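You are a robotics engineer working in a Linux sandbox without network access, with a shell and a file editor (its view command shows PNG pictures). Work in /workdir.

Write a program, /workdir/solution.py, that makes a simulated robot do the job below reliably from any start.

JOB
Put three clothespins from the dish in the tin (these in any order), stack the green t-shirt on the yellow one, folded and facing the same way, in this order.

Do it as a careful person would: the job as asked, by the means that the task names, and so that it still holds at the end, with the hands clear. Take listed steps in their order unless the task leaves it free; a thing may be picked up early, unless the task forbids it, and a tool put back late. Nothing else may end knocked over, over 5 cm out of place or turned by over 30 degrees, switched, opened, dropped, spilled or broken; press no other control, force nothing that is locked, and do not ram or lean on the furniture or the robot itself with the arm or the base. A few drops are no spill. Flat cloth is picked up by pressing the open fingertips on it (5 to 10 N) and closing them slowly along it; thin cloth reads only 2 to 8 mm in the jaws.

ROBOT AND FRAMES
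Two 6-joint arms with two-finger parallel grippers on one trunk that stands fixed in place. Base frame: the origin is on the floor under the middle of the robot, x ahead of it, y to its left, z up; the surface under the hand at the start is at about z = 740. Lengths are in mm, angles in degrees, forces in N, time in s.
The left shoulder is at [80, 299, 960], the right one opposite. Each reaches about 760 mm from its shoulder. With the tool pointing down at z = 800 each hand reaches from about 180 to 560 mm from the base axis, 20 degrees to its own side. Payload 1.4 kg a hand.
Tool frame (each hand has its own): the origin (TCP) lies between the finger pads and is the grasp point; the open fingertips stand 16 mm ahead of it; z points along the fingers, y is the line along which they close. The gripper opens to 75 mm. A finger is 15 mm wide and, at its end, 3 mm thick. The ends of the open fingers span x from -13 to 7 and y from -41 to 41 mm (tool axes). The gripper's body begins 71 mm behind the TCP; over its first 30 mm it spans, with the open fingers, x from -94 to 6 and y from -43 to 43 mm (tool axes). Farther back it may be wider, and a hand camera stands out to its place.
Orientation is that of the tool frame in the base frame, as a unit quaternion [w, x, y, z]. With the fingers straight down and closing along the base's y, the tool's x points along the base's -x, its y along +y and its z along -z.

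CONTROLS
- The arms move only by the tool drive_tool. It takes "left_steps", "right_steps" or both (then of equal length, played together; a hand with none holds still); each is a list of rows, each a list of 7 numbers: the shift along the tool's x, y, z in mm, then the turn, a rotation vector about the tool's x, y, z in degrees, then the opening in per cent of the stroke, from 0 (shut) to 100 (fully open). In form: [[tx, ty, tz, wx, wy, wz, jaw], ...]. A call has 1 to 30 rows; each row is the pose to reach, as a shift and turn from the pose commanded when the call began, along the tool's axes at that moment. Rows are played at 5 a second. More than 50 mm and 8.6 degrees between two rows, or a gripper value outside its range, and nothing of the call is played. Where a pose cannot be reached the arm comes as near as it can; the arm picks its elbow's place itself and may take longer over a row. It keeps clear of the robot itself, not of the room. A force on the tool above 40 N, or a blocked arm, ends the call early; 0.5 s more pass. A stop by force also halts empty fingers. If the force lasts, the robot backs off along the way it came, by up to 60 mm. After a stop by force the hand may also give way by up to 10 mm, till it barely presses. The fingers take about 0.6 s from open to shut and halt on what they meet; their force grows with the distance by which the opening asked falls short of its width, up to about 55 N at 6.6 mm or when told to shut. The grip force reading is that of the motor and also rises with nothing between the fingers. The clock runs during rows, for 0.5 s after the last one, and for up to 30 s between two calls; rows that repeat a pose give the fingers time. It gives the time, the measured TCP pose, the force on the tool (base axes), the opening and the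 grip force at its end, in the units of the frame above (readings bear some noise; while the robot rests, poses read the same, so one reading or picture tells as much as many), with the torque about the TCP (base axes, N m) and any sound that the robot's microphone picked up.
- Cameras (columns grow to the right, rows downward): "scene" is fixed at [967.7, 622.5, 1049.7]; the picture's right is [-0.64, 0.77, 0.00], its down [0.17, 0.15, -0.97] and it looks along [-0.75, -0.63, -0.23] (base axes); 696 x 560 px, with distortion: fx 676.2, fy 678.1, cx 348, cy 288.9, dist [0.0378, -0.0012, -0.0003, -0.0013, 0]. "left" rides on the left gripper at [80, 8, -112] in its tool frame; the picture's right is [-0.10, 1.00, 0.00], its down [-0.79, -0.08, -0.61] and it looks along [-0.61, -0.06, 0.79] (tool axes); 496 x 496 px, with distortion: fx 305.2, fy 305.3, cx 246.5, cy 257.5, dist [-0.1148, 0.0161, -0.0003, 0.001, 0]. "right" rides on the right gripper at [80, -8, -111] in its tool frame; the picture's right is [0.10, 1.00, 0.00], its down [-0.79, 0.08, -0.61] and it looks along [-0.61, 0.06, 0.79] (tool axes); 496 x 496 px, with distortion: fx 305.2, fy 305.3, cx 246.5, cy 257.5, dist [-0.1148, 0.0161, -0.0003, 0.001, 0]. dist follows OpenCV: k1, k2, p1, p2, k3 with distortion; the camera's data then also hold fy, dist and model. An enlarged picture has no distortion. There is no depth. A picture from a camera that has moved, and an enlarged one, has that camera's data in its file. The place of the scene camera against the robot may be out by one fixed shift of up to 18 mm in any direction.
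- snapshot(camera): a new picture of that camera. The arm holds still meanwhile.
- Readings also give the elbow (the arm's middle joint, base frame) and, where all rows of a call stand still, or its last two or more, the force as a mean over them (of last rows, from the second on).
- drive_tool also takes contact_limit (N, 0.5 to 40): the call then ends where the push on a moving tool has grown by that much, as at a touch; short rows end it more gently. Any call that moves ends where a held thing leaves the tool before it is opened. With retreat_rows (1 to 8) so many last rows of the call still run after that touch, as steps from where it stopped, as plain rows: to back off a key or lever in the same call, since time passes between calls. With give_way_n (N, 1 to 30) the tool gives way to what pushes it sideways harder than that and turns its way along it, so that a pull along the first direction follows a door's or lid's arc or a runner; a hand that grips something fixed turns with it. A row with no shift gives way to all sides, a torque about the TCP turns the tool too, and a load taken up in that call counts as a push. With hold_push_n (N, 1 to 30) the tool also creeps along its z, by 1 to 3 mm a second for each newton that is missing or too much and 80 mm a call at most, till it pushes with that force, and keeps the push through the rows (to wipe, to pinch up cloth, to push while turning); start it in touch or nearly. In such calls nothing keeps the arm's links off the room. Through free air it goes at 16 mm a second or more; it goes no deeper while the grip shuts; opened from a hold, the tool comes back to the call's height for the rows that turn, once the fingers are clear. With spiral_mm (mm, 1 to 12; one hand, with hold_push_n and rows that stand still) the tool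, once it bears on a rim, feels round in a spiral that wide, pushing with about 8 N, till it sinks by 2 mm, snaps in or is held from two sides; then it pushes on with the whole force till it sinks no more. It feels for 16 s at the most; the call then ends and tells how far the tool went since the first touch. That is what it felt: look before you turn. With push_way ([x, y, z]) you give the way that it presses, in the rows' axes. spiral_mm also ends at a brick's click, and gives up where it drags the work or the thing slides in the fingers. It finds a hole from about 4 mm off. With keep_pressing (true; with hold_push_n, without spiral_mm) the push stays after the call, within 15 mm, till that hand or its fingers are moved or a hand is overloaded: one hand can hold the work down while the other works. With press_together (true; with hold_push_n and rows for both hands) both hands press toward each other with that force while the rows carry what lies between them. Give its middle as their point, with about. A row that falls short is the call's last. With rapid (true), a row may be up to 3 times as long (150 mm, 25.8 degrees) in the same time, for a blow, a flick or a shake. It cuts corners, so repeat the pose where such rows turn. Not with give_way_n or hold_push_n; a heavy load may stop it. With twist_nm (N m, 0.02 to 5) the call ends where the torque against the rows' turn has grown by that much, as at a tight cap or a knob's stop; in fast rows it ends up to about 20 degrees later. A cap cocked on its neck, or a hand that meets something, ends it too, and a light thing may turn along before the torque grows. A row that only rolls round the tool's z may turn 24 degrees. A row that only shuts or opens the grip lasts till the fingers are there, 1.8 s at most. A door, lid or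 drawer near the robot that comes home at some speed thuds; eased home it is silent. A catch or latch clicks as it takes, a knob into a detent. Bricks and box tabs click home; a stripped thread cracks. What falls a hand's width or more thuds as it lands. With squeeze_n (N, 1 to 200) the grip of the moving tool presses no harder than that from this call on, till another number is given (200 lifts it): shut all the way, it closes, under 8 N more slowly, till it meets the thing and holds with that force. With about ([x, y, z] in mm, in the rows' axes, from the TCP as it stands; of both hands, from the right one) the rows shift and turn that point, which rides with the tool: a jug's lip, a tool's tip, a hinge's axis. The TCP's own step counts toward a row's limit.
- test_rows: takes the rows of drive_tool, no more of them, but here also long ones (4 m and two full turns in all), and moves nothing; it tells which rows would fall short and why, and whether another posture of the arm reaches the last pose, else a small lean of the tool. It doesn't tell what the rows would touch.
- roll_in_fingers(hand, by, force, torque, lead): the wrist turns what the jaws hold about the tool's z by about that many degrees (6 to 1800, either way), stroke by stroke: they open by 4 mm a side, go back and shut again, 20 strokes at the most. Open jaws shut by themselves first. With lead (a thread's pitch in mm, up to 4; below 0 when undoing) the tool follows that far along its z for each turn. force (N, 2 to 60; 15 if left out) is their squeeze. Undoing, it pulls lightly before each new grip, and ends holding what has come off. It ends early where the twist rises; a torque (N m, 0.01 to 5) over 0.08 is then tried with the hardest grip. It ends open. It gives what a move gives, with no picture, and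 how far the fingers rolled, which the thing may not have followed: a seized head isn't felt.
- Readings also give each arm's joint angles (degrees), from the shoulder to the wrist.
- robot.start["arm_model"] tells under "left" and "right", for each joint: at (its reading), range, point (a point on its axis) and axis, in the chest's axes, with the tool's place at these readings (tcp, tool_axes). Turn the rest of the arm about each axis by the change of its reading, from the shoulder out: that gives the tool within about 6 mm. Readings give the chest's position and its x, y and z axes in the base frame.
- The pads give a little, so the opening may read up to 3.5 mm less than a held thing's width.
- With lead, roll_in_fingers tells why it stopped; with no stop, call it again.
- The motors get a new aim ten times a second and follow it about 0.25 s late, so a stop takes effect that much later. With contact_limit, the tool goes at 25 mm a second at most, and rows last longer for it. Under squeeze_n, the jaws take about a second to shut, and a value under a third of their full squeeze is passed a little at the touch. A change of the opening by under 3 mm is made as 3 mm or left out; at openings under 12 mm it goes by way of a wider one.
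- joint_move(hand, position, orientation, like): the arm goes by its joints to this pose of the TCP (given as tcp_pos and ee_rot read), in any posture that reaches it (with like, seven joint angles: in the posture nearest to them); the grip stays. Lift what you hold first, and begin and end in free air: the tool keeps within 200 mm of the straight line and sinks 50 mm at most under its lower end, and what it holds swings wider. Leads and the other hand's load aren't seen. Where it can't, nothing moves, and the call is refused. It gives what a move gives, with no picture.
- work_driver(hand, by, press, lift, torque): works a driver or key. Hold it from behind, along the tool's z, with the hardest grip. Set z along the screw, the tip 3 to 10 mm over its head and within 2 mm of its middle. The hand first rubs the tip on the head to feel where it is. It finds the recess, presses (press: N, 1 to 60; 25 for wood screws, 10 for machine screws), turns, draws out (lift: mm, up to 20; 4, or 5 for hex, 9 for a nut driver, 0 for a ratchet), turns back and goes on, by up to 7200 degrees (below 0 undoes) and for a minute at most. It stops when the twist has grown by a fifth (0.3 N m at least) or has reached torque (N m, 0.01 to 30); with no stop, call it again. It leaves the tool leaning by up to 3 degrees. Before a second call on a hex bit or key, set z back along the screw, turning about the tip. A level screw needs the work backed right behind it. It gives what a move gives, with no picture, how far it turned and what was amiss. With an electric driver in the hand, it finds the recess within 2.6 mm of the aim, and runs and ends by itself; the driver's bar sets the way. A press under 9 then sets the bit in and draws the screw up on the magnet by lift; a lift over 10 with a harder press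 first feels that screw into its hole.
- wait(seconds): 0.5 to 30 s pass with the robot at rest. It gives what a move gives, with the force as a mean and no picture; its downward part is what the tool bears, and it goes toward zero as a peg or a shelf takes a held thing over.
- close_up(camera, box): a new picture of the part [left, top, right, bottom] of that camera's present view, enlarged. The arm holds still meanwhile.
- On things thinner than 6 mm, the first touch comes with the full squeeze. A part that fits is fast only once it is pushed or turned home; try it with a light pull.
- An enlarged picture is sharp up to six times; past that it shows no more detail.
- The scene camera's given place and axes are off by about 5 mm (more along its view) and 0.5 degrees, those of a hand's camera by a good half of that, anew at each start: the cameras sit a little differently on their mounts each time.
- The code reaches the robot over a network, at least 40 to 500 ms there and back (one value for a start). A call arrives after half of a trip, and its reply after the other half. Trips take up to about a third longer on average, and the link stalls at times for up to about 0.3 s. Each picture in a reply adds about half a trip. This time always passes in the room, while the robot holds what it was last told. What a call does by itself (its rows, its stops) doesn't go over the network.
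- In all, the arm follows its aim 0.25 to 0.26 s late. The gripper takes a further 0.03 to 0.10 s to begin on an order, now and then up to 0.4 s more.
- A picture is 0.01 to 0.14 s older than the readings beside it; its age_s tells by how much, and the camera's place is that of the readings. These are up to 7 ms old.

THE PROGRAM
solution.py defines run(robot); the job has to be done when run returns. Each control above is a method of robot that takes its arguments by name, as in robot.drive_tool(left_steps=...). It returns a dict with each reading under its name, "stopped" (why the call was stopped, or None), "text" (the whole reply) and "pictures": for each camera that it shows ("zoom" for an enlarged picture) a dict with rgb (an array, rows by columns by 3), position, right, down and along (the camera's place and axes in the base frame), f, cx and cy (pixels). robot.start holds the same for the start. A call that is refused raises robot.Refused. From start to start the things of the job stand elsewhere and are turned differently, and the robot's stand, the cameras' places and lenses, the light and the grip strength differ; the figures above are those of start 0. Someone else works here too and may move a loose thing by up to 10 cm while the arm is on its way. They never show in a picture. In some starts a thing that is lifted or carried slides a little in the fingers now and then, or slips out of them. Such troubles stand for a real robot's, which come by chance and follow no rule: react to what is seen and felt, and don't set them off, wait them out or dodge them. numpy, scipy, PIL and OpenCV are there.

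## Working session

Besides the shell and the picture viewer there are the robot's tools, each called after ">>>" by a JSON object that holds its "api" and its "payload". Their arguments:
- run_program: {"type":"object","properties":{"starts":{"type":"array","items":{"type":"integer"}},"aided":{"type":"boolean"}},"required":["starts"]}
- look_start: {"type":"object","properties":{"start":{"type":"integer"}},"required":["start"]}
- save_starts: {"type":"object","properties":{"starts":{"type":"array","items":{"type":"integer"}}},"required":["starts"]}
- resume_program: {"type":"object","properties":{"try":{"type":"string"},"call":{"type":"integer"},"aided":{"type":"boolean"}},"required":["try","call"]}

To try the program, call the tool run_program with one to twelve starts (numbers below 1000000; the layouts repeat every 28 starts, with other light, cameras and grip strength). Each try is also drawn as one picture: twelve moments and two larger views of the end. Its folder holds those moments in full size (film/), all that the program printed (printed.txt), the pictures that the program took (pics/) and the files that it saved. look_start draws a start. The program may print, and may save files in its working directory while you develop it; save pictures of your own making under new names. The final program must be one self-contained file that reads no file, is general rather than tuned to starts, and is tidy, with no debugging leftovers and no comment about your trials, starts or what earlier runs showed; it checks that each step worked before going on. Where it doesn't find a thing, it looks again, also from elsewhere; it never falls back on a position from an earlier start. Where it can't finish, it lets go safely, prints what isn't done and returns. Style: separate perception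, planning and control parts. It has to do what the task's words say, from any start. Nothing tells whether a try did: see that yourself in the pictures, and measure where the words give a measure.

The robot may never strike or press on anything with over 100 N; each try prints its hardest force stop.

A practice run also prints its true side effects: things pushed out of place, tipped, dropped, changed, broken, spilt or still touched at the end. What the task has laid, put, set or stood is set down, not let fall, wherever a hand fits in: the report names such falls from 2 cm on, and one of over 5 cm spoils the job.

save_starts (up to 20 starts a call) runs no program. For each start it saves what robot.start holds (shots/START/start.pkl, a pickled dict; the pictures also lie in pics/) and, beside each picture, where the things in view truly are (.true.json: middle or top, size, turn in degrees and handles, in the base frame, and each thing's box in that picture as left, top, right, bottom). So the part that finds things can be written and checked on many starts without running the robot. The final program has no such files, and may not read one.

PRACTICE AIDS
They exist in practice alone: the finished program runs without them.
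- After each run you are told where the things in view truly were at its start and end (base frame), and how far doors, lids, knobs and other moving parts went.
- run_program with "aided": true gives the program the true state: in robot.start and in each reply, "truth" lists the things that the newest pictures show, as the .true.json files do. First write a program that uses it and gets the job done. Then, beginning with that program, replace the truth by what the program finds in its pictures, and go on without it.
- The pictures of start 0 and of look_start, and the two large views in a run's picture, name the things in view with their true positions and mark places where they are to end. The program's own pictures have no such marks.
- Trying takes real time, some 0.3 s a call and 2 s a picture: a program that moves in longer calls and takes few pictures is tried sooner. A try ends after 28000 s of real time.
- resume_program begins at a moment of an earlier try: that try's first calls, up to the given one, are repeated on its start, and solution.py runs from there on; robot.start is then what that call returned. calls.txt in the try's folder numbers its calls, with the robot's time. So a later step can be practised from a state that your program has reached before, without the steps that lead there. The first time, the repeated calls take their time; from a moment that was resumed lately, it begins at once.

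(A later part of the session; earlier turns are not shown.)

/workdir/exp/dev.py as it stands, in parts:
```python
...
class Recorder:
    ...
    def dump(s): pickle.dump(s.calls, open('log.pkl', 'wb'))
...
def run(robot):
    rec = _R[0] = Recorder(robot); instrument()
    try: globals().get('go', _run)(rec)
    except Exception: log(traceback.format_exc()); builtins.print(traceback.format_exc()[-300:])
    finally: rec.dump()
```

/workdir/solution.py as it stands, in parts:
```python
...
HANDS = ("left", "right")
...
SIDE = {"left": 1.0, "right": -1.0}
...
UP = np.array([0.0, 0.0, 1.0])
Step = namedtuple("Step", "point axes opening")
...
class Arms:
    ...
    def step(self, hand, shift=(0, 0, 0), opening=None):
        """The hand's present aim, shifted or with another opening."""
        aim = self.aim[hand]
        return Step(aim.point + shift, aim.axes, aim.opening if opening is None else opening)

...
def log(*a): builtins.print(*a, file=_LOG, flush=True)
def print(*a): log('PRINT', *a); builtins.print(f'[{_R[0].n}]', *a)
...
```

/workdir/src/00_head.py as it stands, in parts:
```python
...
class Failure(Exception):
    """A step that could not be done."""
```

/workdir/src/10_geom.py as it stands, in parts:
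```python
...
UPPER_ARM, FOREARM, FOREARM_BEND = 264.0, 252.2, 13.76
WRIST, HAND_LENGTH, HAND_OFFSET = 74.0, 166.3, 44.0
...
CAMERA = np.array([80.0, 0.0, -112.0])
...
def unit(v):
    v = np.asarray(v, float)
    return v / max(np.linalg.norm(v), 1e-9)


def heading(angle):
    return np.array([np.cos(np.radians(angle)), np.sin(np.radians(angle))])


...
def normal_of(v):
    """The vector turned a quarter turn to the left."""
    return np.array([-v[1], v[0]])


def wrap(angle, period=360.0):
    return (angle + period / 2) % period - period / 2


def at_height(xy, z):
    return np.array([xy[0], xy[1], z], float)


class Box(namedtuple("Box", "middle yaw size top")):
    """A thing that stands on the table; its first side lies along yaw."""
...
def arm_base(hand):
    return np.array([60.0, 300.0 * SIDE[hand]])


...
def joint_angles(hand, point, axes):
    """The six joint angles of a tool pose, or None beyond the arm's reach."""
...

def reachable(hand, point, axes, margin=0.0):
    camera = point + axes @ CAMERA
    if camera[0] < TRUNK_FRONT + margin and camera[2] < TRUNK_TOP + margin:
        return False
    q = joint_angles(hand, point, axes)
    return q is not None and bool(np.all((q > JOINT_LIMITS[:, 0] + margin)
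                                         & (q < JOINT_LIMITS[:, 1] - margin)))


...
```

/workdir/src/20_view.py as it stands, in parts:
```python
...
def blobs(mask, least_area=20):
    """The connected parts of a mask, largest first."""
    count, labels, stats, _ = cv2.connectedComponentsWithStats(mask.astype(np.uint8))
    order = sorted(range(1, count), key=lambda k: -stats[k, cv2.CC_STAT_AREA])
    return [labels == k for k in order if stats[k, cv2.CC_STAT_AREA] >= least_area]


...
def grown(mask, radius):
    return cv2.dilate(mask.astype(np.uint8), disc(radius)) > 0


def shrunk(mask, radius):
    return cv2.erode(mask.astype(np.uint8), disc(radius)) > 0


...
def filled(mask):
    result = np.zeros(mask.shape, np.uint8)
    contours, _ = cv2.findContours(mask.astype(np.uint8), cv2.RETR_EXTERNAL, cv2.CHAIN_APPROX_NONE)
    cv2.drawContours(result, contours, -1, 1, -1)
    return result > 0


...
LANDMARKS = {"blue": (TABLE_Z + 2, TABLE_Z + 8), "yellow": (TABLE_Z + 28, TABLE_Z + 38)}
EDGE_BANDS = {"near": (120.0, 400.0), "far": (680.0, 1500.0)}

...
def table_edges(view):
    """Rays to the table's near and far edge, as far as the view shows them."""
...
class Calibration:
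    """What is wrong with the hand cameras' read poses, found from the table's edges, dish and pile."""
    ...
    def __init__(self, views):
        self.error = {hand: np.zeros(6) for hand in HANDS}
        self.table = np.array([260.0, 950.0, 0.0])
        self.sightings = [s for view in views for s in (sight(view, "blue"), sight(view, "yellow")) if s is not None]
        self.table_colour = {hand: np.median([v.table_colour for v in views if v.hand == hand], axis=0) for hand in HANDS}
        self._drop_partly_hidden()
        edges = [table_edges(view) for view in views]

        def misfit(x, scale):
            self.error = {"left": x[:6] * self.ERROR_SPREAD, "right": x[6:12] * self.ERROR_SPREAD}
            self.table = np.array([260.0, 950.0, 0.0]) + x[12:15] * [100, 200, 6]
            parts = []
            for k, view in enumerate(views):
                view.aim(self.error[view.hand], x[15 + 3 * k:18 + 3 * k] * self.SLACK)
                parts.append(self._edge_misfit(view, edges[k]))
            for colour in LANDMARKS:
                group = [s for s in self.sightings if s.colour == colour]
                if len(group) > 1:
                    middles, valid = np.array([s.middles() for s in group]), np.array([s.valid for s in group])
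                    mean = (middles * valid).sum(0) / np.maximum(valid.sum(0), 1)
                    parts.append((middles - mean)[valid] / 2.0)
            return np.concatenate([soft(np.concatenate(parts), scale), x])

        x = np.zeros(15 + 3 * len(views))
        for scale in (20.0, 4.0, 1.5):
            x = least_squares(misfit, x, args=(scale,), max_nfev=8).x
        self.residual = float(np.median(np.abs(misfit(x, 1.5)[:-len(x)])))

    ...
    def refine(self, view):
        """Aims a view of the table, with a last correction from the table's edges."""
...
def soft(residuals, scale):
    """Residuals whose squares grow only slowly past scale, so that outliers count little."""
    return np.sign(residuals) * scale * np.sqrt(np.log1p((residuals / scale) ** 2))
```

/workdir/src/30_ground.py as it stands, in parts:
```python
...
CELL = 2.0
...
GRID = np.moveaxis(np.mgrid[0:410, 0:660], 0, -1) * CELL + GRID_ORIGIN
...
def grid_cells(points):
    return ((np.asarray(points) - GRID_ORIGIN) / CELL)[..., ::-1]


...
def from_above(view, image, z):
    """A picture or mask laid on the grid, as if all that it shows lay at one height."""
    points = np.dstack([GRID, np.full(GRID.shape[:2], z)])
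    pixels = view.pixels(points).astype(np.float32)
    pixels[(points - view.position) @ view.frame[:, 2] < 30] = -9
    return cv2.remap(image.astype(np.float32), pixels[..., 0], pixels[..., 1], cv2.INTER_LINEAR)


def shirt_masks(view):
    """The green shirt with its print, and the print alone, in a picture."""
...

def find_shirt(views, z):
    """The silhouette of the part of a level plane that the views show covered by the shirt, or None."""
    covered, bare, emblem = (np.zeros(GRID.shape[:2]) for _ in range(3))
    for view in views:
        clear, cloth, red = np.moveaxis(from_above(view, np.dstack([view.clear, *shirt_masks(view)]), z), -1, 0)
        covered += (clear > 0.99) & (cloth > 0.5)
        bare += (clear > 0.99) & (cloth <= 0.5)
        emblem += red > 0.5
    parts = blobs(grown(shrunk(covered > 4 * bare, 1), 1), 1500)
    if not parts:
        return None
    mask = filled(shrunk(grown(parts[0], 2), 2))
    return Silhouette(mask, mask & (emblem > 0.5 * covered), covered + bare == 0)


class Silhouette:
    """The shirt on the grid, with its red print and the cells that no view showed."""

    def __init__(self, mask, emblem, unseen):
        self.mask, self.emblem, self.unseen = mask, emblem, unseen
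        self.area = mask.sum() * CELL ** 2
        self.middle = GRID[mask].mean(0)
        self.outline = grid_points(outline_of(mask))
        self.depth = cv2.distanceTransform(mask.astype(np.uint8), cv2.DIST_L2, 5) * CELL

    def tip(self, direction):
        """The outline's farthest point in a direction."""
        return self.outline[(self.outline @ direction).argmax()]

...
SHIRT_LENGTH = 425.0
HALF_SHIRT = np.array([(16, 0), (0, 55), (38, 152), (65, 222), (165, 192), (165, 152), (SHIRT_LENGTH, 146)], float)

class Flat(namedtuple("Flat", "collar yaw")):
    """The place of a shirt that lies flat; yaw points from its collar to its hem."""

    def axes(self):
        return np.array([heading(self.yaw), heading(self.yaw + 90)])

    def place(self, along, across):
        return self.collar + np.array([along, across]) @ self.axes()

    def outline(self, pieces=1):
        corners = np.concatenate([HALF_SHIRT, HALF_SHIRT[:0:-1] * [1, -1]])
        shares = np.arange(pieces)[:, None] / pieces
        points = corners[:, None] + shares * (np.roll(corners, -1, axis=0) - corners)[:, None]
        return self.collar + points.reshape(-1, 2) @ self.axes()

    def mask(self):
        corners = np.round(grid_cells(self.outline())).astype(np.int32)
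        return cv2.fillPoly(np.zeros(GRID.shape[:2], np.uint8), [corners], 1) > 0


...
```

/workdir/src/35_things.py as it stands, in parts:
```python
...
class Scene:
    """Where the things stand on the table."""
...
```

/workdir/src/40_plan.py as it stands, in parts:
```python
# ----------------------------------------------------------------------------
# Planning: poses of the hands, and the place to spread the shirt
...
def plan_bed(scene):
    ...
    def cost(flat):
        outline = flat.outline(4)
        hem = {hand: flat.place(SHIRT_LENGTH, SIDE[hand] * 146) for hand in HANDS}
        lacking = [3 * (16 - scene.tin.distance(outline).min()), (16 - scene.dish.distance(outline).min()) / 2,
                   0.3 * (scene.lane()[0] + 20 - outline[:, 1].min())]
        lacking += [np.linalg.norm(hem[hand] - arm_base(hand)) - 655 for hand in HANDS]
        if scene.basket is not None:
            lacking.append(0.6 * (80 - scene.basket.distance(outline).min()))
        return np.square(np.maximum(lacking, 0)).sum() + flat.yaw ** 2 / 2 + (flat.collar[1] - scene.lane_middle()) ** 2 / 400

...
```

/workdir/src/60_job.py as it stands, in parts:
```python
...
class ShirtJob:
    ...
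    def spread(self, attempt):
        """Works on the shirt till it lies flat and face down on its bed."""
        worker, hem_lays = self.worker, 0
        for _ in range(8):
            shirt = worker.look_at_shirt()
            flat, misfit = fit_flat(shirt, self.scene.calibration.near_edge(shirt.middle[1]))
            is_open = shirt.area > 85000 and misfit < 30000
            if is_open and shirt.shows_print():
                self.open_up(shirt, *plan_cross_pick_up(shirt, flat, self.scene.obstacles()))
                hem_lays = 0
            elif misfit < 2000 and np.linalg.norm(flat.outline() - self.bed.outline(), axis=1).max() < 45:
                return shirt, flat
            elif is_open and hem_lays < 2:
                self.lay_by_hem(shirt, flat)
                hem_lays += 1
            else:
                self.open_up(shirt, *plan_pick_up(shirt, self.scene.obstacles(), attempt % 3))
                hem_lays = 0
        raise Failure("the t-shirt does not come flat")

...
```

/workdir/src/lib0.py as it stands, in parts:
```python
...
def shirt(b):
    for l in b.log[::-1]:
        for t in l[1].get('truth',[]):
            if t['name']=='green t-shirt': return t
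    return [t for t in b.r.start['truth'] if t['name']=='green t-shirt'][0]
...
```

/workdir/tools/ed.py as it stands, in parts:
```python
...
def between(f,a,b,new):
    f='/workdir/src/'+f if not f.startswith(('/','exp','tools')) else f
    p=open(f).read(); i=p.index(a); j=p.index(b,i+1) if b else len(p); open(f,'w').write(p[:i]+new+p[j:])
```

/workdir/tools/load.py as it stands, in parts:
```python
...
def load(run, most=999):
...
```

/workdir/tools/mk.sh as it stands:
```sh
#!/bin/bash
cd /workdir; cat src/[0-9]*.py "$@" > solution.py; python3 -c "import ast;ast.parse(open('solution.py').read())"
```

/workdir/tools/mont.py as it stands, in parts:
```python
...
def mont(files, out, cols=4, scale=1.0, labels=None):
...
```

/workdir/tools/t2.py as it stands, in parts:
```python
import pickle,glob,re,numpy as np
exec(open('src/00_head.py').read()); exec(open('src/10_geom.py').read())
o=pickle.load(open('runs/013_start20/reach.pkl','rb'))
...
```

```bash
cd /workdir; python3 - <<'E'
import sys; sys.path.insert(0,'tools'); from ed import *
sub('10_geom.py','''def reachable(hand,''','''def arm_points(hand, step):
    """Points along an arm that reaches a step, from its shoulder to its hand camera."""
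    swing, shoulder, elbow = joint_angles(hand, step.point, step.axes)[:3]
    out = np.append(heading(-SIDE[hand] * swing), 0.0)
    joints = [at_height(arm_base(hand), 960) + 20 * out]
    for length, angle in ((UPPER_ARM, shoulder), (FOREARM, shoulder + elbow - FOREARM_BEND)):
        joints.append(joints[-1] + length * heading(angle) @ [UP, out])
    joints += [step.point + step.axes @ part for part in ((-HAND_OFFSET, 0, -HAND_LENGTH), (-HAND_OFFSET, 0, -100), CAMERA)]
    return np.concatenate([np.linspace(a, b, 5) for a, b in zip(joints, joints[1:])])


def reachable(hand,''')
E
cat tools/load.py; tools/mk.sh; timeout 300 python3 - <<'E'
import pickle,glob,numpy as np
from scipy.spatial.distance import cdist
exec(open('/workdir/solution.py').read())
R=[]
for f in glob.glob('/workdir/runs/0*/log.pkl'):
    try: C=pickle.load(open(f,'rb'))
    except Exception: continue
    for k,c in enumerate(C):
        rep=c[2]
        if 'left_tcp_pos' not in rep: continue
        P=[]
        try:
            for h in HANDS:
                w,x,y,z=rep[h+'_ee_rot']; P.append(arm_points(h,Step(np.array(rep[h+'_tcp_pos']),Rotation.from_quat([x,y,z,w]).as_matrix(),0)))
        except TypeError: continue
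        D=cdist(*P); R.append((round(D.min()),np.unravel_index(D.argmin(),D.shape),f[14:-8],k+1,any('other arm' in str(v) for v in rep.values()),np.round(rep['left_tcp_pos']),np.round(rep['right_tcp_pos'])))
R.sort(key=lambda r:r[0])
for r in R[:22]: print(r[0],tuple(int(i) for i in r[1]),*r[2:])
print([ (r[0],r[2],r[3]) for r in R if r[4]])
E
```

```text
"""exec this: gives src/* and load(run) -> views (in order), truth"""
import sys,glob,pickle,json,os,time
sys.path.insert(0,'/workdir/tools'); from mont import mont
for _f in sorted(glob.glob('/workdir/src/[0-9]*.py')): exec(compile(open(_f).read(),_f,'exec'))
np.set_printoptions(precision=1,suppress=True,linewidth=190)
def load(run, most=999):
    calls=pickle.load(open(run+'/log.pkl','rb')); s=run.split('start')[1]
    files=[f for f in sorted(glob.glob(run+'/pics/*.png'),key=lambda f:int(os.path.basename(f).split('_')[0])) if not os.path.basename(f).startswith('000')]
    last=None; views=[]; truth={}; k=0
    try: last=pickle.load(open(run+'/start.pkl','rb'))
    except Exception:
        if os.path.exists(f'/workdir/shots/{s}/start.pkl'): last=pickle.load(open(f'/workdir/shots/{s}/start.pkl','rb'))
    for n,(name,kw,rep,pics) in enumerate(calls):
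        if 'left_tcp_pos' in rep: last=rep
        for t in rep.get('truth',[]):
            if t['name']=='clothespin':
                P=truth.setdefault('pins',[])
                if len(P)<3 and all(np.linalg.norm(np.array(p['centre'])-t['centre'])>10 for p in P): P.append(t)
            truth.setdefault(t['name'],t)
        for cam,p in pics.items():
            f=files[k]; k+=1
            if cam in HANDS and len(views)<most:
                assert cam in f,(f,cam)
                w,x,y,z=last[cam+'_ee_rot']
                v=View(cam,dict(p,rgb=cv2.imread(f)[...,::-1].copy()),np.array(last[cam+'_tcp_pos'],float),Rotation.from_quat([x,y,z,w]).as_matrix(),last[cam+'_joint angles'],last[cam+'_grip_width'])
                v.n=n+1; v.truth=rep.get('truth'); views.append(v)
    return views,truth
def ortho(views, z=745):
    acc, wt = 0, 0
    for v in views:
        w = from_above(v, cv2.distanceTransform(v.clear.astype(np.uint8), cv2.DIST_L2, 3).clip(0, 25) / 25, z)
        w = w * np.exp(-np.linalg.norm(GRID - v.position[:2], axis=-1) / 25.)
        acc = acc + from_above(v, v.rgb, z) * w[..., None]; wt = wt + w
    return np.ascontiguousarray((acc / np.maximum(wt, 1e-30)[..., None])[..., ::-1].astype(np.uint8))
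105 (23, 24) 007_start20 58 False [619. -77. 942.] [ 624. -138.  942.]
131 (23, 24) 007_start20 57 False [619. -58. 776.] [ 623. -154.  774.]
134 (9, 11) 006_start25 45 True [303. 123. 838.] [380. -48. 851.]
153 (9, 6) 006_start15 45 False [324. -22. 800.] [ 566. -153.  804.]
153 (9, 6) 006_start15 46 False [324. -18. 760.] [ 566. -153.  757.]
153 (9, 6) 006_start15 47 False [324. -17. 789.] [ 563. -152.  790.]
157 (19, 23) 006_start2 46 False [332.  86. 760.] [469. -50. 764.]
158 (19, 21) 007_start20 66 False [654. -38. 758.] [ 664. -172.  762.]
158 (19, 21) 007_start20 67 False [651. -37. 764.] [ 661. -172.  768.]
159 (19, 22) 006_start2 45 False [333.  87. 800.] [470. -52. 803.]
159 (19, 21) 007_start20 68 False [392. -39. 787.] [ 398. -174.  788.]
160 (19, 23) 006_start2 47 False [331.  87. 791.] [469. -52. 789.]
160 (16, 9) 020_start15 261 True [ 301.  249. 1001.] [297.  36. 911.]
160 (16, 9) 020_start15 262 True [ 301.  249. 1003.] [297.  36. 910.]
160 (17, 9) 020_start15 263 False [ 300.  249. 1008.] [297.  36. 910.]
161 (19, 21) 007_start20 69 False [376. -36. 952.] [ 381. -176.  956.]
162 (19, 21) 007_start20 65 False [650. -34. 803.] [ 656. -175.  802.]
169 (19, 17) 020_start15 265 False [ 299.  248. 1000.] [297.  38. 957.]
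170 (19, 16) 020_start15 264 False [ 300.  249. 1008.] [296.  38. 956.]
170 (21, 19) 006_start12 45 False [422. 116. 802.] [329. -71. 803.]
170 (21, 19) 006_start12 46 False [421. 115. 760.] [326. -71. 762.]
170 (21, 19) 006_start12 47 False [419. 115. 789.] [327. -72. 790.]
[(134, '006_start25', 45), (160, '020_start15', 261), (160, '020_start15', 262)]
```

```bash
cd /workdir; cat > tools/looks.py <<'E'
"""exec after load.py: looks(run) -> [(tag, views, truth)], scene"""
import re
def scene_of(run):
    d=pickle.load(open(run+'/scene.pkl','rb')); sc=Scene.__new__(Scene); cal=sc.calibration=Calibration.__new__(Calibration)
    cal.table,cal.error,cal.table_colour=d['table'],d['error'],d['colour']
    for n in ('tin','dish','pile','basket'): setattr(sc,n,d[n] and Box(*d[n]))
    return sc
def looks(run):
    V,_=load(run); sc=scene_of(run); out=[]
    for f in sorted(glob.glob(run+'/top*.pkl')):
        d=pickle.load(open(f,'rb'))
        if 'check' in f: continue
        vs=[v for v in V if v.n<=d['n']][-4:]
        out.append((run[-2:].strip('t')+'/'+os.path.basename(f)[3:5],[sc.calibration.refine(v) for v in vs],d['truth']))
    return out,sc
def sil_of(f):
    d=pickle.load(open(f,'rb')); u=lambda k:np.unpackbits(d[k])[:GRID[...,0].size].reshape(GRID.shape[:2])>0
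    return Silhouette(u('mask'),u('emblem'),u('unseen')),d['truth']
E
cat > /tmp/t1.py <<'E'
exec(open('/workdir/tools/load.py').read()); exec(open('/workdir/tools/looks.py').read())
def find2(views,z,scale):
    vote=np.zeros(GRID.shape[:2])
    for view in views:
        clear, cloth = np.moveaxis(from_above(view, np.dstack([view.clear, shirt_masks(view)[0]]), z), -1, 0)
        vote+=(clear>0.99)*(cloth-0.5)*np.exp(-np.linalg.norm(GRID-view.position[:2],axis=-1)/scale)
    parts = blobs(grown(shrunk(vote>0, 1), 1), 1500)
    mask = filled(shrunk(grown(parts[0], 2), 2)); return Silhouette(mask,mask&False,mask&False)
for s in (1,6,12,15,23):
    L,sc=looks(f'/workdir/runs/020_start{s}')
    for tag,vs,t in L:
        if t['lies_open']<0.85: continue
        H=np.array(t['own_corners'])[:2,:2]; mid=H.mean(0); n=np.array(t['neck'][:2]); al=unit(mid-n)
        if al[0]<0.9: continue
        H=H[np.argsort(-H[:,1])]; row=[]
        for sil in [find_shirt(vs,745),find2(vs,745,60),]+[find2([v],745,60) for v in vs[2:]]:
            row.append(np.concatenate([sil.tip(al+0.8*sg*normal_of(al))-h for sg,h in zip((1,-1),H)]).round().astype(int))
        print(tag,*row)
E
timeout 500 python3 /tmp/t1.py
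```

```text
1/05 [ 24 -12  10   3] [ 24 -12  10   3] [ 24 -12  14 -15] [32  0 10  3]
6/06 [20 -2 13 -3] [20  2 15 -1] [20  2 13 -3] [22 10 15 -1]
6/16 [17 -3 19  4] [17  3 23  6] [17  3 21 -4] [17  7 23  6]
12/09 [  3 -11  -1   1] [ 5 -7 -1  1] [ 5 -7 -1 -1] [ 5 -1 -1  1]
12/10 [  1 -13  -5  -3] [ 3 -9  3  5] [ 3 -9 -9 21] [  19 -101    3    5]
12/20 [  2 -12  -4   3] [-2 -6  0  3] [-2 -6 -2  1] [-2 -2  0  3]
12/21 [ -6 -12  -6  -1] [  0 -10   0   1] [  0 -10 -10  21] [  24 -106    2    3]
15/10 [  0 -13  -2   5] [  8 -17   0   3] [  8 -15   6 -21] [ 4 -3  0  3]
15/11 [-3 -1  1  7] [11 -3  1  3] [ 11  -3   9 -21] [ 5 17  1  3]
23/16 [-5 -6 -4  8] [ 1 -8  2  6] [ 1 -8 -2  0] [ 5 14  2  6]
```

```bash
cd /workdir; cat > /tmp/t2.py <<'E'
exec(open('/workdir/tools/load.py').read()); exec(open('/workdir/tools/looks.py').read())
for run in sorted(glob.glob('/workdir/runs/020_*')):
    sc=scene_of(run); C=pickle.load(open(run+'/log.pkl','rb')); T={}
    for c in C[:30]:
        for t in c[2].get('truth',[]): T.setdefault(t['name'],t)
    e=lambda b,n:(b.middle-T[n]['centre'][:2]).round() if b and n in T else None
    print(run[-7:],sc.calibration.table,round(sc.calibration.table[1]-sc.calibration.table[0]),'tin',e(sc.tin,'tin'),'dish',e(sc.dish,'dish'),'pile',e(sc.pile,'folded yellow t-shirt'),'bask',e(sc.basket,'washing basket'),sc.basket and round(wrap(sc.basket.yaw-T['washing basket']['yaw'],180)) if 'washing basket' in T else '', *[v for v in sc.calibration.error.values()])
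print([ (k,v) for k,v in T.items() if k in ('washing basket',)], list(T))
E
timeout 500 python3 /tmp/t2.py
```

```text
_start0 [ 273.3 1082.4   -0.2] 809 tin [-4.  4.] dish [-4.  1.] pile [-10.  -2.] bask [-17.   5.] 0 [-0.9 -1.8 -1.1 -2.4  0.4  1.6] [ 1.2  1.   4.5 -0.2  5.1 -2.7]
_start1 [ 280.3 1128.2   -0.1] 848 tin [ 4. -1.] dish [7. 1.] pile [-3. -4.] bask [2. 8.] 0 [ 2.9  2.2 -1.6 -2.  -1.9 -6.8] [ 0.6 -3.7 -3.2 -1.2  1.6 -3.7]
start12 [ 224.5 1053.8   -0.4] 829 tin [ 0. -5.] dish [-1. -7.] pile [-10.  -3.] bask [-9.  2.] 0 [-0.3 -2.3 -0.8 -2.1 -0.8 -1.1] [-0.5  0.1 -0.1 -2.3 -0.  -1.5]
start15 [ 276.6 1110.4   -0.1] 834 tin [ 0. -3.] dish [ 0. -5.] pile [-7. -1.] bask [-9.  0.] 0 [ 1.1  0.5 -1.2 -4.5 -0.5 -0.5] [-0.2 -2.9 -1.4 -1.6  4.1 -1.9]
start19 [ 270.7 1098.5   -0.1] 828 tin [-7.  3.] dish [-7.  3.] pile [-10.   0.] bask [-12.  12.] 1 [ 2.5 -1.4 -2.8  1.4 -1.5 -1.3] [ 0.4  2.  -3.9 -4.5 -4.2  1.5]
_start2 [ 273.6 1099.8    0.1] 826 tin [-2.  3.] dish [0. 2.] pile [-8.  0.] bask [-6.  1.] 1 [-1.1  7.5 -0.1 -1.3 -2.1 -5.4] [-1.1  0.9 -2.9 -3.   0.7 -3.9]
start23 [ 219.9 1059.2    0.3] 839 tin [-9. -3.] dish [-11.   1.] pile [-10.  -1.] bask [-10.   3.] 0 [ 2.1  3.8 -2.6 -2.1  1.2  1.1] [ 0.5  0.9 -2.7 -1.3 -1.3 -2.9]
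start26 [ 277.5 1139.8    0.2] 862 tin [-1.  4.] dish [1. 3.] pile [-2. -3.] bask [43. 30.] -89 [ 1.6 -3.6 -0.9 -2.7 -1.9  4.4] [ 2.1 -1.7  0.2  0.9 -0.7 -0.2]
start27 [ 276.7 1104.3    0.4] 828 tin [-3.  1.] dish [-4.  3.] pile [-5.  6.] bask [-5. 10.] 2 [-0.6 -4.1 -3.5 -7.3 -1.2  2.4] [-1.2  0.  -0.6 -1.1  1.1 -3.5]
_start4 [ 275.6 1103.2    0.4] 828 tin [-2.  2.] dish [-1.  3.] pile [-5. -3.] bask [-2. -3.] 1 [ 0.1  2.9 -1.9 -1.4  0.6 -6.4] [ 1.3  1.4 -2.9 -1.3 -1.1 -0.8]
_start6 [ 280.2 1156.5   -0.4] 876 tin [7. 5.] dish [11.  4.] pile [-3. -5.] bask [ 0. -1.] -1 [-1.4 -3.2  0.6 -2.9 -1.3 -1.2] [ 4.8  0.5 -3.4 -0.3 -0.2 -8.7]
_start9 [ 274.4 1130.9   -0.4] 857 tin [ 0. -5.] dish [ 1. -5.] pile [-9. -3.] bask [-2. -4.] 0 [-0.9  0.6 -2.8 -1.9 -3.5  1.8] [-0.4  3.3 -1.4  0.3 -0.2 -3.7]
[('washing basket', {'name': 'washing basket', 'centre': [728.0, -280.0, 790.0], 'size': [330.0, 260.0, 100.0], 'yaw': -80.0, 'tilt': 0, 'foot_top_z': [740.0, 840.0]})] ['clothespin', 'wash tin', 'green t-shirt', 'folded yellow t-shirt', 'folded blue t-shirt', 'tin', 'washing basket', 'dish']
```

```bash
cd /workdir; python3 - <<'E'
import sys; sys.path.insert(0,'tools'); from ed import *
sub('20_view.py','''        self.table = np.array([260.0, 950.0, 0.0])
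''','''        self.table = None       # near edge, far edge and turn
''')
sub('20_view.py','''            self.table = np.array([260.0, 950.0, 0.0]) + x[12:15] * [100, 200, 6]
''','''            near = 260 + 100 * x[12]
            self.table = np.array([near, near + TABLE_DEPTH + 5 * x[13], 6 * x[14]])
''')
sub('20_view.py','''EDGE_BANDS =''','''TABLE_DEPTH = 830.0
EDGE_BANDS =''')
E
cat > /tmp/t3.py <<'E'
exec(open('/workdir/tools/load.py').read()); exec(open('/workdir/tools/looks.py').read())
def find2(views,z,scale):
    vote=np.zeros(GRID.shape[:2])
    for view in views:
        clear, cloth = np.moveaxis(from_above(view, np.dstack([view.clear, shirt_masks(view)[0]]), z), -1, 0)
        vote+=(clear>0.99)*(cloth-0.5)*np.exp(-np.linalg.norm(GRID-view.position[:2],axis=-1)/scale)
    parts = blobs(grown(shrunk(vote>0, 1), 1), 1500)
    mask = filled(shrunk(grown(parts[0], 2), 2)); return Silhouette(mask,mask&False,mask&False)
for run in sorted(glob.glob('/workdir/runs/020_*')):
    V,T=load(run,12); sc=Scene(V)
    e=lambda b,n:(b.middle-T[n]['centre'][:2]).round() if b and n in T else None
    print(run[-7:],sc.calibration.table,round(sc.calibration.table[1]-sc.calibration.table[0]),round(sc.calibration.residual,2),'tin',e(sc.tin,'tin'),'dish',e(sc.dish,'dish'),'pile',e(sc.pile,'folded yellow t-shirt'),'bask',e(sc.basket,'washing basket'), *[v for v in sc.calibration.error.values()],flush=True)
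    if not glob.glob(run+'/top*'): continue
    scene_of=lambda run:sc
    for tag,vs,t in looks(run)[0]:
        if t['lies_open']<0.85: continue
        H=np.array(t['own_corners'])[:2,:2]; mid=H.mean(0); n=np.array(t['neck'][:2]); al=unit(mid-n)
        if al[0]<0.9: continue
        H=H[np.argsort(-H[:,1])]; row=[]
        for sil in [find2(vs,745,60)]:
            row.append(np.concatenate([sil.tip(al+0.8*sg*normal_of(al))-h for sg,h in zip((1,-1),H)]).round().astype(int))
        print('     ',tag,*row, [list(table_edges(v)) for v in vs])
E
timeout 560 python3 /tmp/t3.py
```

```text
_start0 [ 275.5 1100.3   -0.2] 825 0.23 tin [-2.  4.] dish [0. 3.] pile [-6. -4.] bask [-7. 11.] [-1.1 -2.4 -1.2 -2.1  0.8  0.9] [ 1.5  0.5  4.4  0.1  5.1 -2.6]
_start1 [ 278.9 1114.    -0.1] 835 0.32 tin [2. 1.] dish [3. 1.] pile [-3. -4.] bask [ 0. 10.] [ 2.9  2.5 -1.6 -2.  -2.1 -6.6] [ 0.4 -3.3 -3.2 -2.   1.8 -3.3]
      1/05 [ 20 -12   8   5] [['near'], ['near', 'far'], ['far'], ['far']]
start12 [ 224.6 1054.5   -0.4] 830 0.21 tin [ 0. -5.] dish [-1. -7.] pile [-10.  -3.] bask [-9.  2.] [-0.3 -2.3 -0.8 -2.1 -0.7 -1.1] [-0.5  0.1 -0.1 -2.3 -0.  -1.5]
      12/09 [ 5 -5 -1  1] [['far'], ['far'], ['far'], ['far']]
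      12/10 [ 3 -9  3  5] [['far'], [], ['far'], ['far']]
      12/20 [-2 -6  0  3] [['far'], ['far'], ['far'], ['far']]
      12/21 [-2 -8  2  3] [['far'], [], ['far'], ['far']]
start15 [ 276.3 1107.2   -0.1] 831 0.3 tin [ 0. -3.] dish [ 0. -5.] pile [-7. -1.] bask [-9.  2.] [ 1.2  0.6 -1.2 -4.6 -0.6 -0.5] [-0.3 -2.8 -1.4 -1.8  4.1 -1.9]
      15/10 [  8 -17  -2   3] [['near'], ['near', 'far'], [], []]
      15/11 [11 -5  1  3] [['near'], ['near', 'far'], [], []]
start19 [ 271.1 1100.7   -0.1] 830 0.33 tin [-7.  3.] dish [-5.  3.] pile [-10.   0.] bask [-10.  10.] [ 2.5 -1.5 -2.8  1.4 -1.5 -1.3] [ 0.4  1.9 -3.9 -4.5 -4.2  1.5]
_start2 [ 273.9 1103.5    0.2] 830 0.4 tin [-2.  3.] dish [0. 4.] pile [-6.  0.] bask [-4.  1.] [-1.2  7.5 -0.1 -1.3 -2.1 -5.5] [-1.1  0.8 -3.  -2.8  0.7 -3.9]
start23 [ 219.2 1051.6    0.3] 832 0.32 tin [-9. -3.] dish [-11.  -1.] pile [-10.  -1.] bask [-10.   3.] [ 2.2  4.  -2.6 -2.2  0.8  1.6] [ 0.4  1.  -2.7 -1.5 -1.4 -2.4]
      23/16 [-1 -8  0  6] [['near'], ['far'], [], []]
start26 [ 275.8 1111.1    0.3] 835 0.25 tin [-3.  2.] dish [-3.  3.] pile [-4. -1.] bask [-3. 10.] [ 1.6 -3.1 -1.  -2.6 -3.3  4.8] [ 1.6 -0.8  0.2 -2.3  0.1 -0.7]
start27 [ 277.  1106.3    0.4] 829 0.31 tin [-3.  1.] dish [-2.  3.] pile [-5.  6.] bask [-3. 10.] [-0.6 -4.2 -3.5 -7.3 -1.1  2.4] [-1.1 -0.  -0.6 -1.   1.  -3.5]
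_start4 [ 275.8 1105.4    0.4] 830 0.2 tin [-2.  2.] dish [-1.  3.] pile [-5. -3.] bask [0. 7.] [ 0.1  2.9 -1.9 -1.5  0.7 -6.5] [ 1.3  1.4 -2.9 -1.1 -1.1 -0.7]
_start6 [ 276.4 1106.3   -0.8] 830 0.49 tin [ 5. -5.] dish [ 9. -8.] pile [-7. -5.] bask [30. 29.] [ 0.5 -3.5  1.  -0.  -2.6 -3.9] [ 4.3  1.8 -2.9 -3.1 -1.2 -8.5]
      6/06 [ 4 -8  1 -5] [['near', 'far'], ['near'], ['far'], ['far']]
      6/16 [ 1 -5  9  2] [['near', 'far'], ['near'], ['far'], ['far']]
_start9 [ 271.7 1106.8   -0.4] 835 0.33 tin [-2. -7.] dish [-3. -7.] pile [-11.  -3.] bask [-8. -4.] [-0.8  1.1 -2.8 -1.6 -3.7  2.3] [-0.5  4.  -1.4  0.3 -0.  -3.6]
```

```bash
cd /workdir; python3 - <<'E'
import sys; sys.path.insert(0,'tools'); from ed import *
between('30_ground.py','def find_shirt','class Silhouette','''def find_shirt(views, z):
    """The silhouette of the shirt on a level plane, or None; for each place the nearest cameras count the most."""
    cloth, emblem, seen = (np.zeros(GRID.shape[:2]) for _ in range(3))
    for view in views:
        clear, green, red = np.moveaxis(from_above(view, np.dstack([view.clear, *shirt_masks(view)]), z), -1, 0)
        weight = (clear > 0.99) * np.exp(-np.linalg.norm(GRID - view.position[:2], axis=-1) / 70)
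        cloth += weight * green
        emblem += weight * red
        seen += weight
    parts = blobs(grown(shrunk(cloth > 0.6 * seen, 2), 2), 1500)
    if not parts:
        return None
    mask = filled(shrunk(grown(parts[0], 2), 2))
    return Silhouette(mask, mask & (emblem > 0.5 * seen), seen == 0)


''')
sub('30_ground.py','''        self.depth = cv2.distanceTransform(mask.astype(np.uint8), cv2.DIST_L2, 5) * CELL
''','''        inner, outer = (cv2.distanceTransform(np.uint8(part), cv2.DIST_L2, 5) for part in (mask, ~mask))
        self.depth = cv2.GaussianBlur((inner - outer) * CELL, (0, 0), 1.5).astype(float)
''')
between('30_ground.py','class Flat','# ------','''def shirt_outline(spacing):
    """Evenly spaced points round the flat shirt, along and across from its collar."""
    corners = np.concatenate([HALF_SHIRT, HALF_SHIRT[::-1] * [1, -1]])
    lengths = np.append(0, np.cumsum(np.linalg.norm(np.diff(corners, axis=0), axis=1)))
    return np.column_stack([np.interp(np.arange(0, lengths[-1], spacing), lengths, part) for part in corners.T])


class Flat(namedtuple("Flat", "collar yaw")):
    """The place of a shirt that lies flat; yaw points from its collar to its hem."""

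    OUTLINE = shirt_outline(15.0)

    def axes(self):
        return np.array([heading(self.yaw), heading(self.yaw + 90)])

    def place(self, along, across):
        return self.collar + np.array([along, across]) @ self.axes()

    def outline(self):
        return self.collar + self.OUTLINE @ self.axes()

    def corner(self, shirt, part, side):
        """The tip of a sleeve or a corner of the hem, on the left (1) or the right (-1) side."""
        place, way = {"sleeve": ((80, 215), (-0.4, 1.0)), "hem": ((SHIRT_LENGTH, 146), (1.0, 0.8))}[part]
        near = shirt.outline[np.linalg.norm(shirt.outline - self.place(place[0], side * place[1]), axis=1) < 110]
        if not len(near):
            raise Failure("the t-shirt does not lie as it should")
        return near[(near @ (np.multiply(way, (1, side)) @ self.axes())).argmax()]


def fit_flat(shirt, start=0.0):
    """The flat shirt whose outline, from a start below the collar on, fits a silhouette best, and its mean misfit."""
    part = Flat.OUTLINE[:, 0] >= start

    def misfit(x):
        cells = grid_cells(Flat(x[:2], x[2]).outline()[part]).T[::-1]
        return map_coordinates(shirt.depth, cells, order=1, mode="nearest")

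    fits = []
    for yaw in range(0, 360, 20):
        hem = shirt.tip(heading(yaw)) @ heading(yaw) - 10
        body = shirt.outline[shirt.outline @ heading(yaw) > hem - 120] @ heading(yaw + 90)
        collar = heading(yaw) * (hem - SHIRT_LENGTH) + heading(yaw + 90) * (body.min() + body.max()) / 2
        x = least_squares(lambda x: soft(misfit(x), 8.0), [*collar, yaw], x_scale=[3, 3, 1], max_nfev=25).x
        fits.append((Flat(x[:2], wrap(x[2])), float(np.abs(misfit(x)).mean())))
    return min(fits, key=lambda fit: fit[1])


''')
sub('40_plan.py','flat.outline(4)','flat.outline()')
E
cat > /tmp/t4.py <<'E'
exec(open('/workdir/tools/load.py').read()); exec(open('/workdir/tools/looks.py').read())
S={}
for s in (1,6,12,15,23):
    L,sc=looks(f'/workdir/runs/020_start{s}')
    for tag,vs,t in L:
        sil=find_shirt(vs,745); S[tag]=(sil,t,s); H=np.array(t['own_corners'])[:2,:2]
        t0=time.time(); out=[]
        for st in (0,270):
            f,m=fit_flat(sil,st); c=np.array([f.place(425,146),f.place(425,-146)])
            e=min(np.linalg.norm(c-H,axis=1).max(),np.linalg.norm(c[::-1]-H,axis=1).max())
            out.append(f'm {m:5.1f} yaw {f.yaw:5.0f} err {e:4.0f}')
        print(f'{tag:6}',f'{sil.area/1000:4.0f} emb {sil.emblem.sum()*4:5}',*out,f'{time.time()-t0:.1f}s',sep=' | ')
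pickle.dump({k:(np.packbits(v[0].mask),np.packbits(v[0].emblem),v[1],v[2]) for k,v in S.items()},open('/workdir/v/sils.pkl','wb'))
E
timeout 560 python3 /tmp/t4.py
```

```text
1/01   |   26 emb     0 | m 138.6 yaw   169 err  230 | m  30.8 yaw    40 err  162 | 0.5s
1/03   |   87 emb  2508 | m  37.0 yaw   -99 err  410 | m  10.7 yaw    73 err  157 | 0.5s
1/04   |   87 emb     0 | m  36.2 yaw    -5 err   50 | m   3.8 yaw    -5 err   46 | 0.4s
1/05   |  132 emb     0 | m   6.7 yaw     7 err   46 | m   3.1 yaw     6 err   46 | 0.4s
1/06   |   77 emb     0 | m  57.7 yaw   153 err  426 | m  15.1 yaw    99 err  241 | 0.4s
1/07   |   44 emb     0 | m 100.6 yaw  -172 err  167 | m  19.2 yaw   103 err  168 | 0.4s
6/01   |   25 emb     0 | m 134.2 yaw   139 err  249 | m  35.0 yaw  -134 err  147 | 0.4s
6/04   |   69 emb     0 | m  55.7 yaw  -137 err  264 | m  11.2 yaw    26 err  324 | 0.6s
6/05   |   93 emb     0 | m  34.6 yaw   100 err  306 | m   5.0 yaw   -80 err  308 | 0.7s
6/06   |  139 emb  3484 | m   6.3 yaw     3 err   22 | m   5.6 yaw     4 err   19 | 0.7s
6/09   |   45 emb   120 | m  91.8 yaw   -57 err  245 | m  10.0 yaw    -3 err  234 | 0.7s
6/11   |   55 emb  1924 | m  68.3 yaw   129 err  299 | m  11.7 yaw    48 err   30 | 0.8s
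6/12   |  122 emb  2100 | m  13.7 yaw    97 err   39 | m   3.5 yaw   100 err   16 | 0.7s
6/14   |   83 emb     0 | m  41.1 yaw   120 err  391 | m   8.3 yaw   -66 err  145 | 0.8s
6/15   |  109 emb   292 | m  27.4 yaw    -2 err   26 | m   7.1 yaw     0 err   26 | 0.7s
6/16   |  137 emb  3360 | m   6.0 yaw     6 err   19 | m   4.1 yaw     5 err   20 | 0.7s
6/19   |   48 emb  2044 | m  78.9 yaw  -131 err  237 | m  10.2 yaw  -179 err  231 | 0.6s
6/20   |  124 emb  3316 | m  15.7 yaw  -100 err   15 | m   6.8 yaw   -98 err    9 | 0.7s
12/01  |   28 emb    84 | m 133.4 yaw   -20 err  225 | m  31.9 yaw  -144 err  185 | 0.6s
12/04  |   47 emb  1856 | m  77.0 yaw  -117 err  352 | m   9.0 yaw   -35 err   29 | 0.6s
12/05  |   68 emb    48 | m  58.5 yaw    -8 err  257 | m   7.6 yaw   174 err   75 | 0.9s
12/07  |   90 emb     0 | m  37.7 yaw   104 err  435 | m   9.7 yaw   -70 err  200 | 0.7s
12/08  |   91 emb     0 | m  36.1 yaw    87 err  371 | m   5.3 yaw    -0 err   19 | 0.7s
12/09  |  133 emb  3400 | m   7.1 yaw     8 err    7 | m   3.7 yaw     7 err    7 | 0.8s
12/10  |  129 emb  3304 | m   8.7 yaw     8 err   10 | m   3.6 yaw     7 err    8 | 1.0s
12/12  |   95 emb     0 | m  34.9 yaw   -91 err  393 | m   5.5 yaw    -2 err   34 | 1.0s
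12/13  |   80 emb    56 | m  46.7 yaw   135 err  235 | m  10.2 yaw    71 err  123 | 0.8s
12/15  |  100 emb  1604 | m  34.1 yaw  -123 err  344 | m   9.7 yaw    74 err  162 | 0.7s
12/16  |   95 emb     0 | m  31.3 yaw     6 err   34 | m   3.0 yaw    -0 err    9 | 0.8s
12/18  |   97 emb     0 | m  33.5 yaw    91 err  449 | m   9.2 yaw   -73 err  205 | 0.8s
12/19  |   96 emb     0 | m  30.8 yaw    80 err  335 | m   4.4 yaw   -87 err  311 | 0.8s
12/20  |  135 emb  3440 | m   6.2 yaw     8 err   17 | m   3.7 yaw     6 err   20 | 0.6s
12/21  |  131 emb  3308 | m   7.9 yaw     7 err   23 | m   3.9 yaw     7 err   21 | 0.7s
15/01  |   25 emb    32 | m 139.6 yaw   166 err  236 | m  32.4 yaw  -133 err  162 | 1.0s
15/04  |   37 emb  1144 | m  83.0 yaw   -56 err  380 | m  11.3 yaw     9 err  203 | 1.0s
15/05  |   59 emb     0 | m  63.6 yaw   -91 err  349 | m  11.6 yaw    86 err   37 | 1.0s
15/07  |   72 emb     0 | m  49.5 yaw  -104 err  433 | m  10.6 yaw  -173 err  265 | 1.0s
15/08  |   90 emb     0 | m  34.1 yaw     0 err   32 | m   3.1 yaw    -5 err   26 | 0.9s
15/09  |   91 emb     0 | m  34.8 yaw     1 err   36 | m   3.5 yaw    -6 err   25 | 0.8s
15/10  |  129 emb     0 | m   7.0 yaw     2 err   11 | m   2.6 yaw     2 err    9 | 0.5s
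15/11  |  124 emb     0 | m  10.6 yaw     1 err   24 | m   9.1 yaw     5 err   41 | 0.5s
15/13  |   76 emb     0 | m  50.8 yaw   125 err  369 | m  12.0 yaw   179 err  311 | 0.6s
15/14  |   87 emb     0 | m  39.0 yaw    86 err  282 | m   2.7 yaw     9 err    7 | 0.5s
23/01  |   24 emb     0 | m 133.8 yaw   113 err  175 | m  33.2 yaw  -133 err  160 | 0.6s
23/04  |   60 emb   512 | m  62.4 yaw   -47 err   51 | m  10.9 yaw   -35 err   20 | 0.6s
23/05  |  130 emb     0 | m   9.6 yaw  -102 err   71 | m   4.7 yaw  -100 err   68 | 0.6s
23/08  |   59 emb     0 | m  65.5 yaw  -137 err  382 | m  12.1 yaw   178 err  292 | 0.6s
23/09  |  115 emb  3284 | m  18.2 yaw   114 err  100 | m  13.5 yaw   -84 err  418 | 0.5s
23/11  |   91 emb     0 | m  40.6 yaw   129 err  391 | m  10.0 yaw   -74 err   98 | 0.5s
23/12  |   92 emb     0 | m  40.6 yaw   129 err  395 | m   9.9 yaw   -73 err   98 | 0.5s
23/14  |  103 emb     0 | m  33.5 yaw   125 err  397 | m  10.7 yaw   -74 err  154 | 0.5s
23/15  |  102 emb     0 | m  31.1 yaw   -92 err  393 | m   3.6 yaw    -4 err   18 | 0.7s
23/16  |  134 emb  3404 | m   7.5 yaw     1 err    9 | m   3.3 yaw     2 err    7 | 0.6s
23/19  |   43 emb  3040 | m  86.6 yaw  -104 err  426 | m   9.8 yaw     0 err  134 | 0.7s
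23/20  |   72 emb  2276 | m  52.5 yaw   -61 err  309 | m   3.2 yaw     9 err   11 | 0.7s
```

```bash
cd /workdir; sed -n '/^LOOK 5/,$p' runs/020_start1/log.txt | grep -v '^FIT' | grep -v look_at | cut -c1-130; python3 - <<'E'
import cv2,sys; sys.path.insert(0,'tools'); from mont import mont
import glob,os
F=sorted(glob.glob('runs/020_start1/pics/*.png'),key=lambda f:int(os.path.basename(f).split('_')[0]))
print([os.path.basename(f) for f in F[-20:]])
ims=[cv2.imread(f)[::-1,::-1].copy() for f in F[-20:]]
mont([ims[k] for k in (1,2,3,4,8+0,8+1,8+2,8+3)],'v/a.jpg',4,0.95,[os.path.basename(F[-20+k]) for k in (1,2,3,4,8,9,10,11)])
E
```

```text
LOOK 5 spread call 128 area 131392 middle [470.2 -42.9] emblem 0 {'own_corners': [[624.0, 140.0, 755.0], [676.0, -159.0, 753.0], [
FLAT (Flat(collar=array([262.7, -61.9]), yaw=np.float64(6.033440505826895)), 1768.0)
PINCH left [643.4 122.1] 33
#129 t=213.5 real=759 pinch/make_room r7 R [ 303. -446.  997.] w75.1 F1 
#130 t=215.7 real=762 fold_in/pinch r8 L [635. 121. 802.] w27.5 F7 
#131 t=217.1 real=771 fold_in/pinch r3 L [647. 118. 766.] w27.5 F15 
#132 t=218.9 real=781 pinch/shut r6 L [638. 119. 772.] w2.7 F2 
#133 t=220.9 real=791 fold_in/fold_over r7 L [647.  18. 778.] w2.7 F11 
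#134 t=223.3 real=801 fold_over/let_go r9 L [583.   4. 946.] w18.7 F2 
PINCH right [ 672.5 -152.3] 36
#135 t=225.9 real=802 pinch/make_room r10 L [ 300.  356. 1001.] w75.1 F1 
#136 t=229.2 real=805 fold_in/pinch r13 R [ 662. -151.  807.] w27.9 F6 
#137 t=230.3 real=809 fold_in/pinch r3 R [ 663. -151.  754.] w27.9 F2 
#138 t=232.2 real=818 pinch/shut r6 R [ 663. -153.  759.] w2.4 F4 
#139 t=234.1 real=827 fold_in/fold_over r7 R [654. -67. 767.] w2.4 F1 
#140 t=236.6 real=839 fold_over/let_go r9 R [595. -66. 939.] w18.4 F4 
PINCH left [358.6 124.2] 0
#141 t=239.4 real=841 pinch/make_room r11 R [ 302. -444.  998.] w75.1 F3 
#142 t=241.8 real=844 fold_in/pinch r9 L [358. 124. 802.] w36.0 F2 
#143 t=243.0 real=849 fold_in/pinch r3 L [359. 122. 757.] w36.0 F14 
#144 t=245.3 real=865 pinch/shut r6 L [358. 123. 762.] w4.4 F2 
#145 t=247.3 real=878 fold_in/fold_over r7 L [375. -26. 772.] w4.4 F8 
#146 t=249.5 real=890 fold_over/let_go r8 L [371. -54. 941.] w24.1 F9 
PINCH right [ 396.  -228.8] 119
#147 t=252.6 real=894 pinch/make_room r9 L [ 302.  355. 1001.] w75.1 F4 
#148 t=255.0 real=896 fold_in/pinch r9 R [ 383. -227.  802.] w36.0 F3 
#149 t=256.2 real=900 fold_in/pinch r3 R [ 384. -228.  751.] w36.0 F3 
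#150 t=258.0 real=909 pinch/shut r6 R [ 384. -228.  758.] w2.0 F5 
#151 t=260.0 real=919 fold_in/fold_over r7 R [366. -69. 767.] w2.0 F4 
#152 t=262.4 real=930 fold_over/let_go r9 R [308. -39. 934.] w24.1 F2 
LOOK 6 fold_hem call 158 area 75248 middle [480.3 -41.8] emblem 0 {'own_corners': [[625.0, 28.0, 761.0], [661.0, -38.0, 762.0], [3
PINCH left [648.7  58. ] 39
PINCH right [682.  -74.7] 48
#159 t=269.7 real=941 fold_hem/pinch r10 L [642.  64. 803.] w50.0 F2 R [674. -80. 800.] w49.6 F4 
#160 t=270.9 real=946 fold_hem/pinch r3 L [652.  58. 767.] w50.0 F14 R [674. -82. 753.] w49.6 F10 
#161 t=272.8 real=958 pinch/shut r6 L [643.  61. 773.] w4.1 F3 R [674. -81. 760.] w3.4 F11 
#162 t=276.2 real=981 fold_hem/fold_over r14 L [360.  34. 790.] w4.1 F3 R [ 393. -112.  777.] w3.1 F3 
#163 t=278.6 real=994 fold_over/let_go r9 L [316.  85. 955.] w24.1 F3 R [ 367. -170.  947.] w24.1 F3 
#164 t=281.6 real=997 views_of_pile/make_room r12 L [ 299.  354. 1000.] w74.8 F3 
#165 t=284.6 real=1001 views_of_pile/view_from r12 R [ 414. -354. 1010.] w75.1 F4 
#167 t=286.4 real=1004 views_of_pile/view_from r4 R [ 471. -300. 1010.] w75.1 F9 
#169 t=288.3 real=1007 views_of_pile/view_from r6 R [ 482. -399. 1010.] w75.1 F7 
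LOOK 7 stack call 176 area 44100 middle [399.7 -49.6] emblem 0 {'own_corners': [[343.0, 6.0, 758.0], [339.0, -100.0, 754.0], [379.
PINCH left [492.2  35.6] 0
PINCH right [ 508.6 -119.5] 0
#177 t=299.3 real=1023 turn_onto_pile/pinch r15 L [490.  44. 805.] w50.0 F1 R [ 509. -126.  803.] w51.7 F3 
#178 t=300.5 real=1029 turn_onto_pile/pinch r3 L [491.  42. 763.] w50.0 F21 R [ 508. -125.  760.] w51.7 F13 
#179 t=302.3 real=1045 pinch/shut r6 L [489.  38. 770.] w4.8 F2 R [ 505. -125.  766.] w6.1 F5 
#180 t=305.5 real=1067 stack/turn_onto_pile r12 L [ 363.   30. 1068.] w4.8 F3 R [ 381. -140. 1069.] w6.1 F1 
#181 t=312.2 real=1115 stack/turn_onto_pile r30 L [ 348. -279.  832.] w4.1 F9 R [ 362. -439.  826.] w5.4 F3 
#182 t=313.0 real=1122 stack/turn_onto_pile r1 L [ 342. -283.  822.] w4.1 F10 R [ 351. -441.  813.] w5.8 F6 
#183 t=315.4 real=1140 turn_onto_pile/let_go r9 L [ 310. -216.  978.] w30.3 F5 R [ 342. -486.  981.] w29.6 F3 
#184 t=318.6 real=1143 views_of_pile/make_room r13 L [ 302.  352. 1000.] w75.1 F1 
#185 t=321.2 real=1146 views_of_pile/view_from r10 R [ 421. -350. 1008.] w74.8 F4 
#187 t=322.8 real=1148 views_of_pile/view_from r4 R [ 476. -297. 1011.] w74.8 F9 
#189 t=324.7 real=1151 views_of_pile/view_from r6 R [ 484. -396. 1010.] w74.8 F4 
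LOOK 8 check_stack call 190 area 39192 middle [ 440.7 -344.8] emblem 3612 {'own_corners': [[477.0, -268.0, 791.0], [439.0, -478.0,
PRINT stack [8.8 1.4] [209.2 214.2]
#191 t=326.9 real=1154 <lambda>/final_views r4 R [ 411. -353. 1009.] w74.8 F2 
#194 t=330.3 real=1160 <lambda>/final_views r13 R [ 415. -181.  899.] w74.8 F2 
FINAL {'name': 'green t-shirt', 'centre': [428.0, -348.0, 792.0], 'corners': [[332.0, -441.0, 812.0], [549.0, -445.0, 775.0], [546
#197 t=331.7 real=1163 run/put_down r3 R [ 415. -179.  957.] w39.8 F3 
#198 t=332.7 real=1164 run/put_down r2 L [ 301.  355. 1006.] w40.1 F2 
#199 t=333.5 real=1165 run/make_room r1 L [300. 355. 999.] w75.1 F0 
#200 t=335.7 real=1167 run/make_room r8 R [ 299. -446. 1001.] w74.8 F3 
['152_left.png', '153_right.png', '183_left.png', '184_right.png', '186_left.png', '187_right.png', '197_right.png', '199_right.png', '201_right.png', '203_left.png', '204_right.png', '206_left.png', '207_right.png', '219_right.png', '221_right.png', '223_right.png', '225_right.png', '226_zoom.png', '228_right.png', '229_zoom.png']
```

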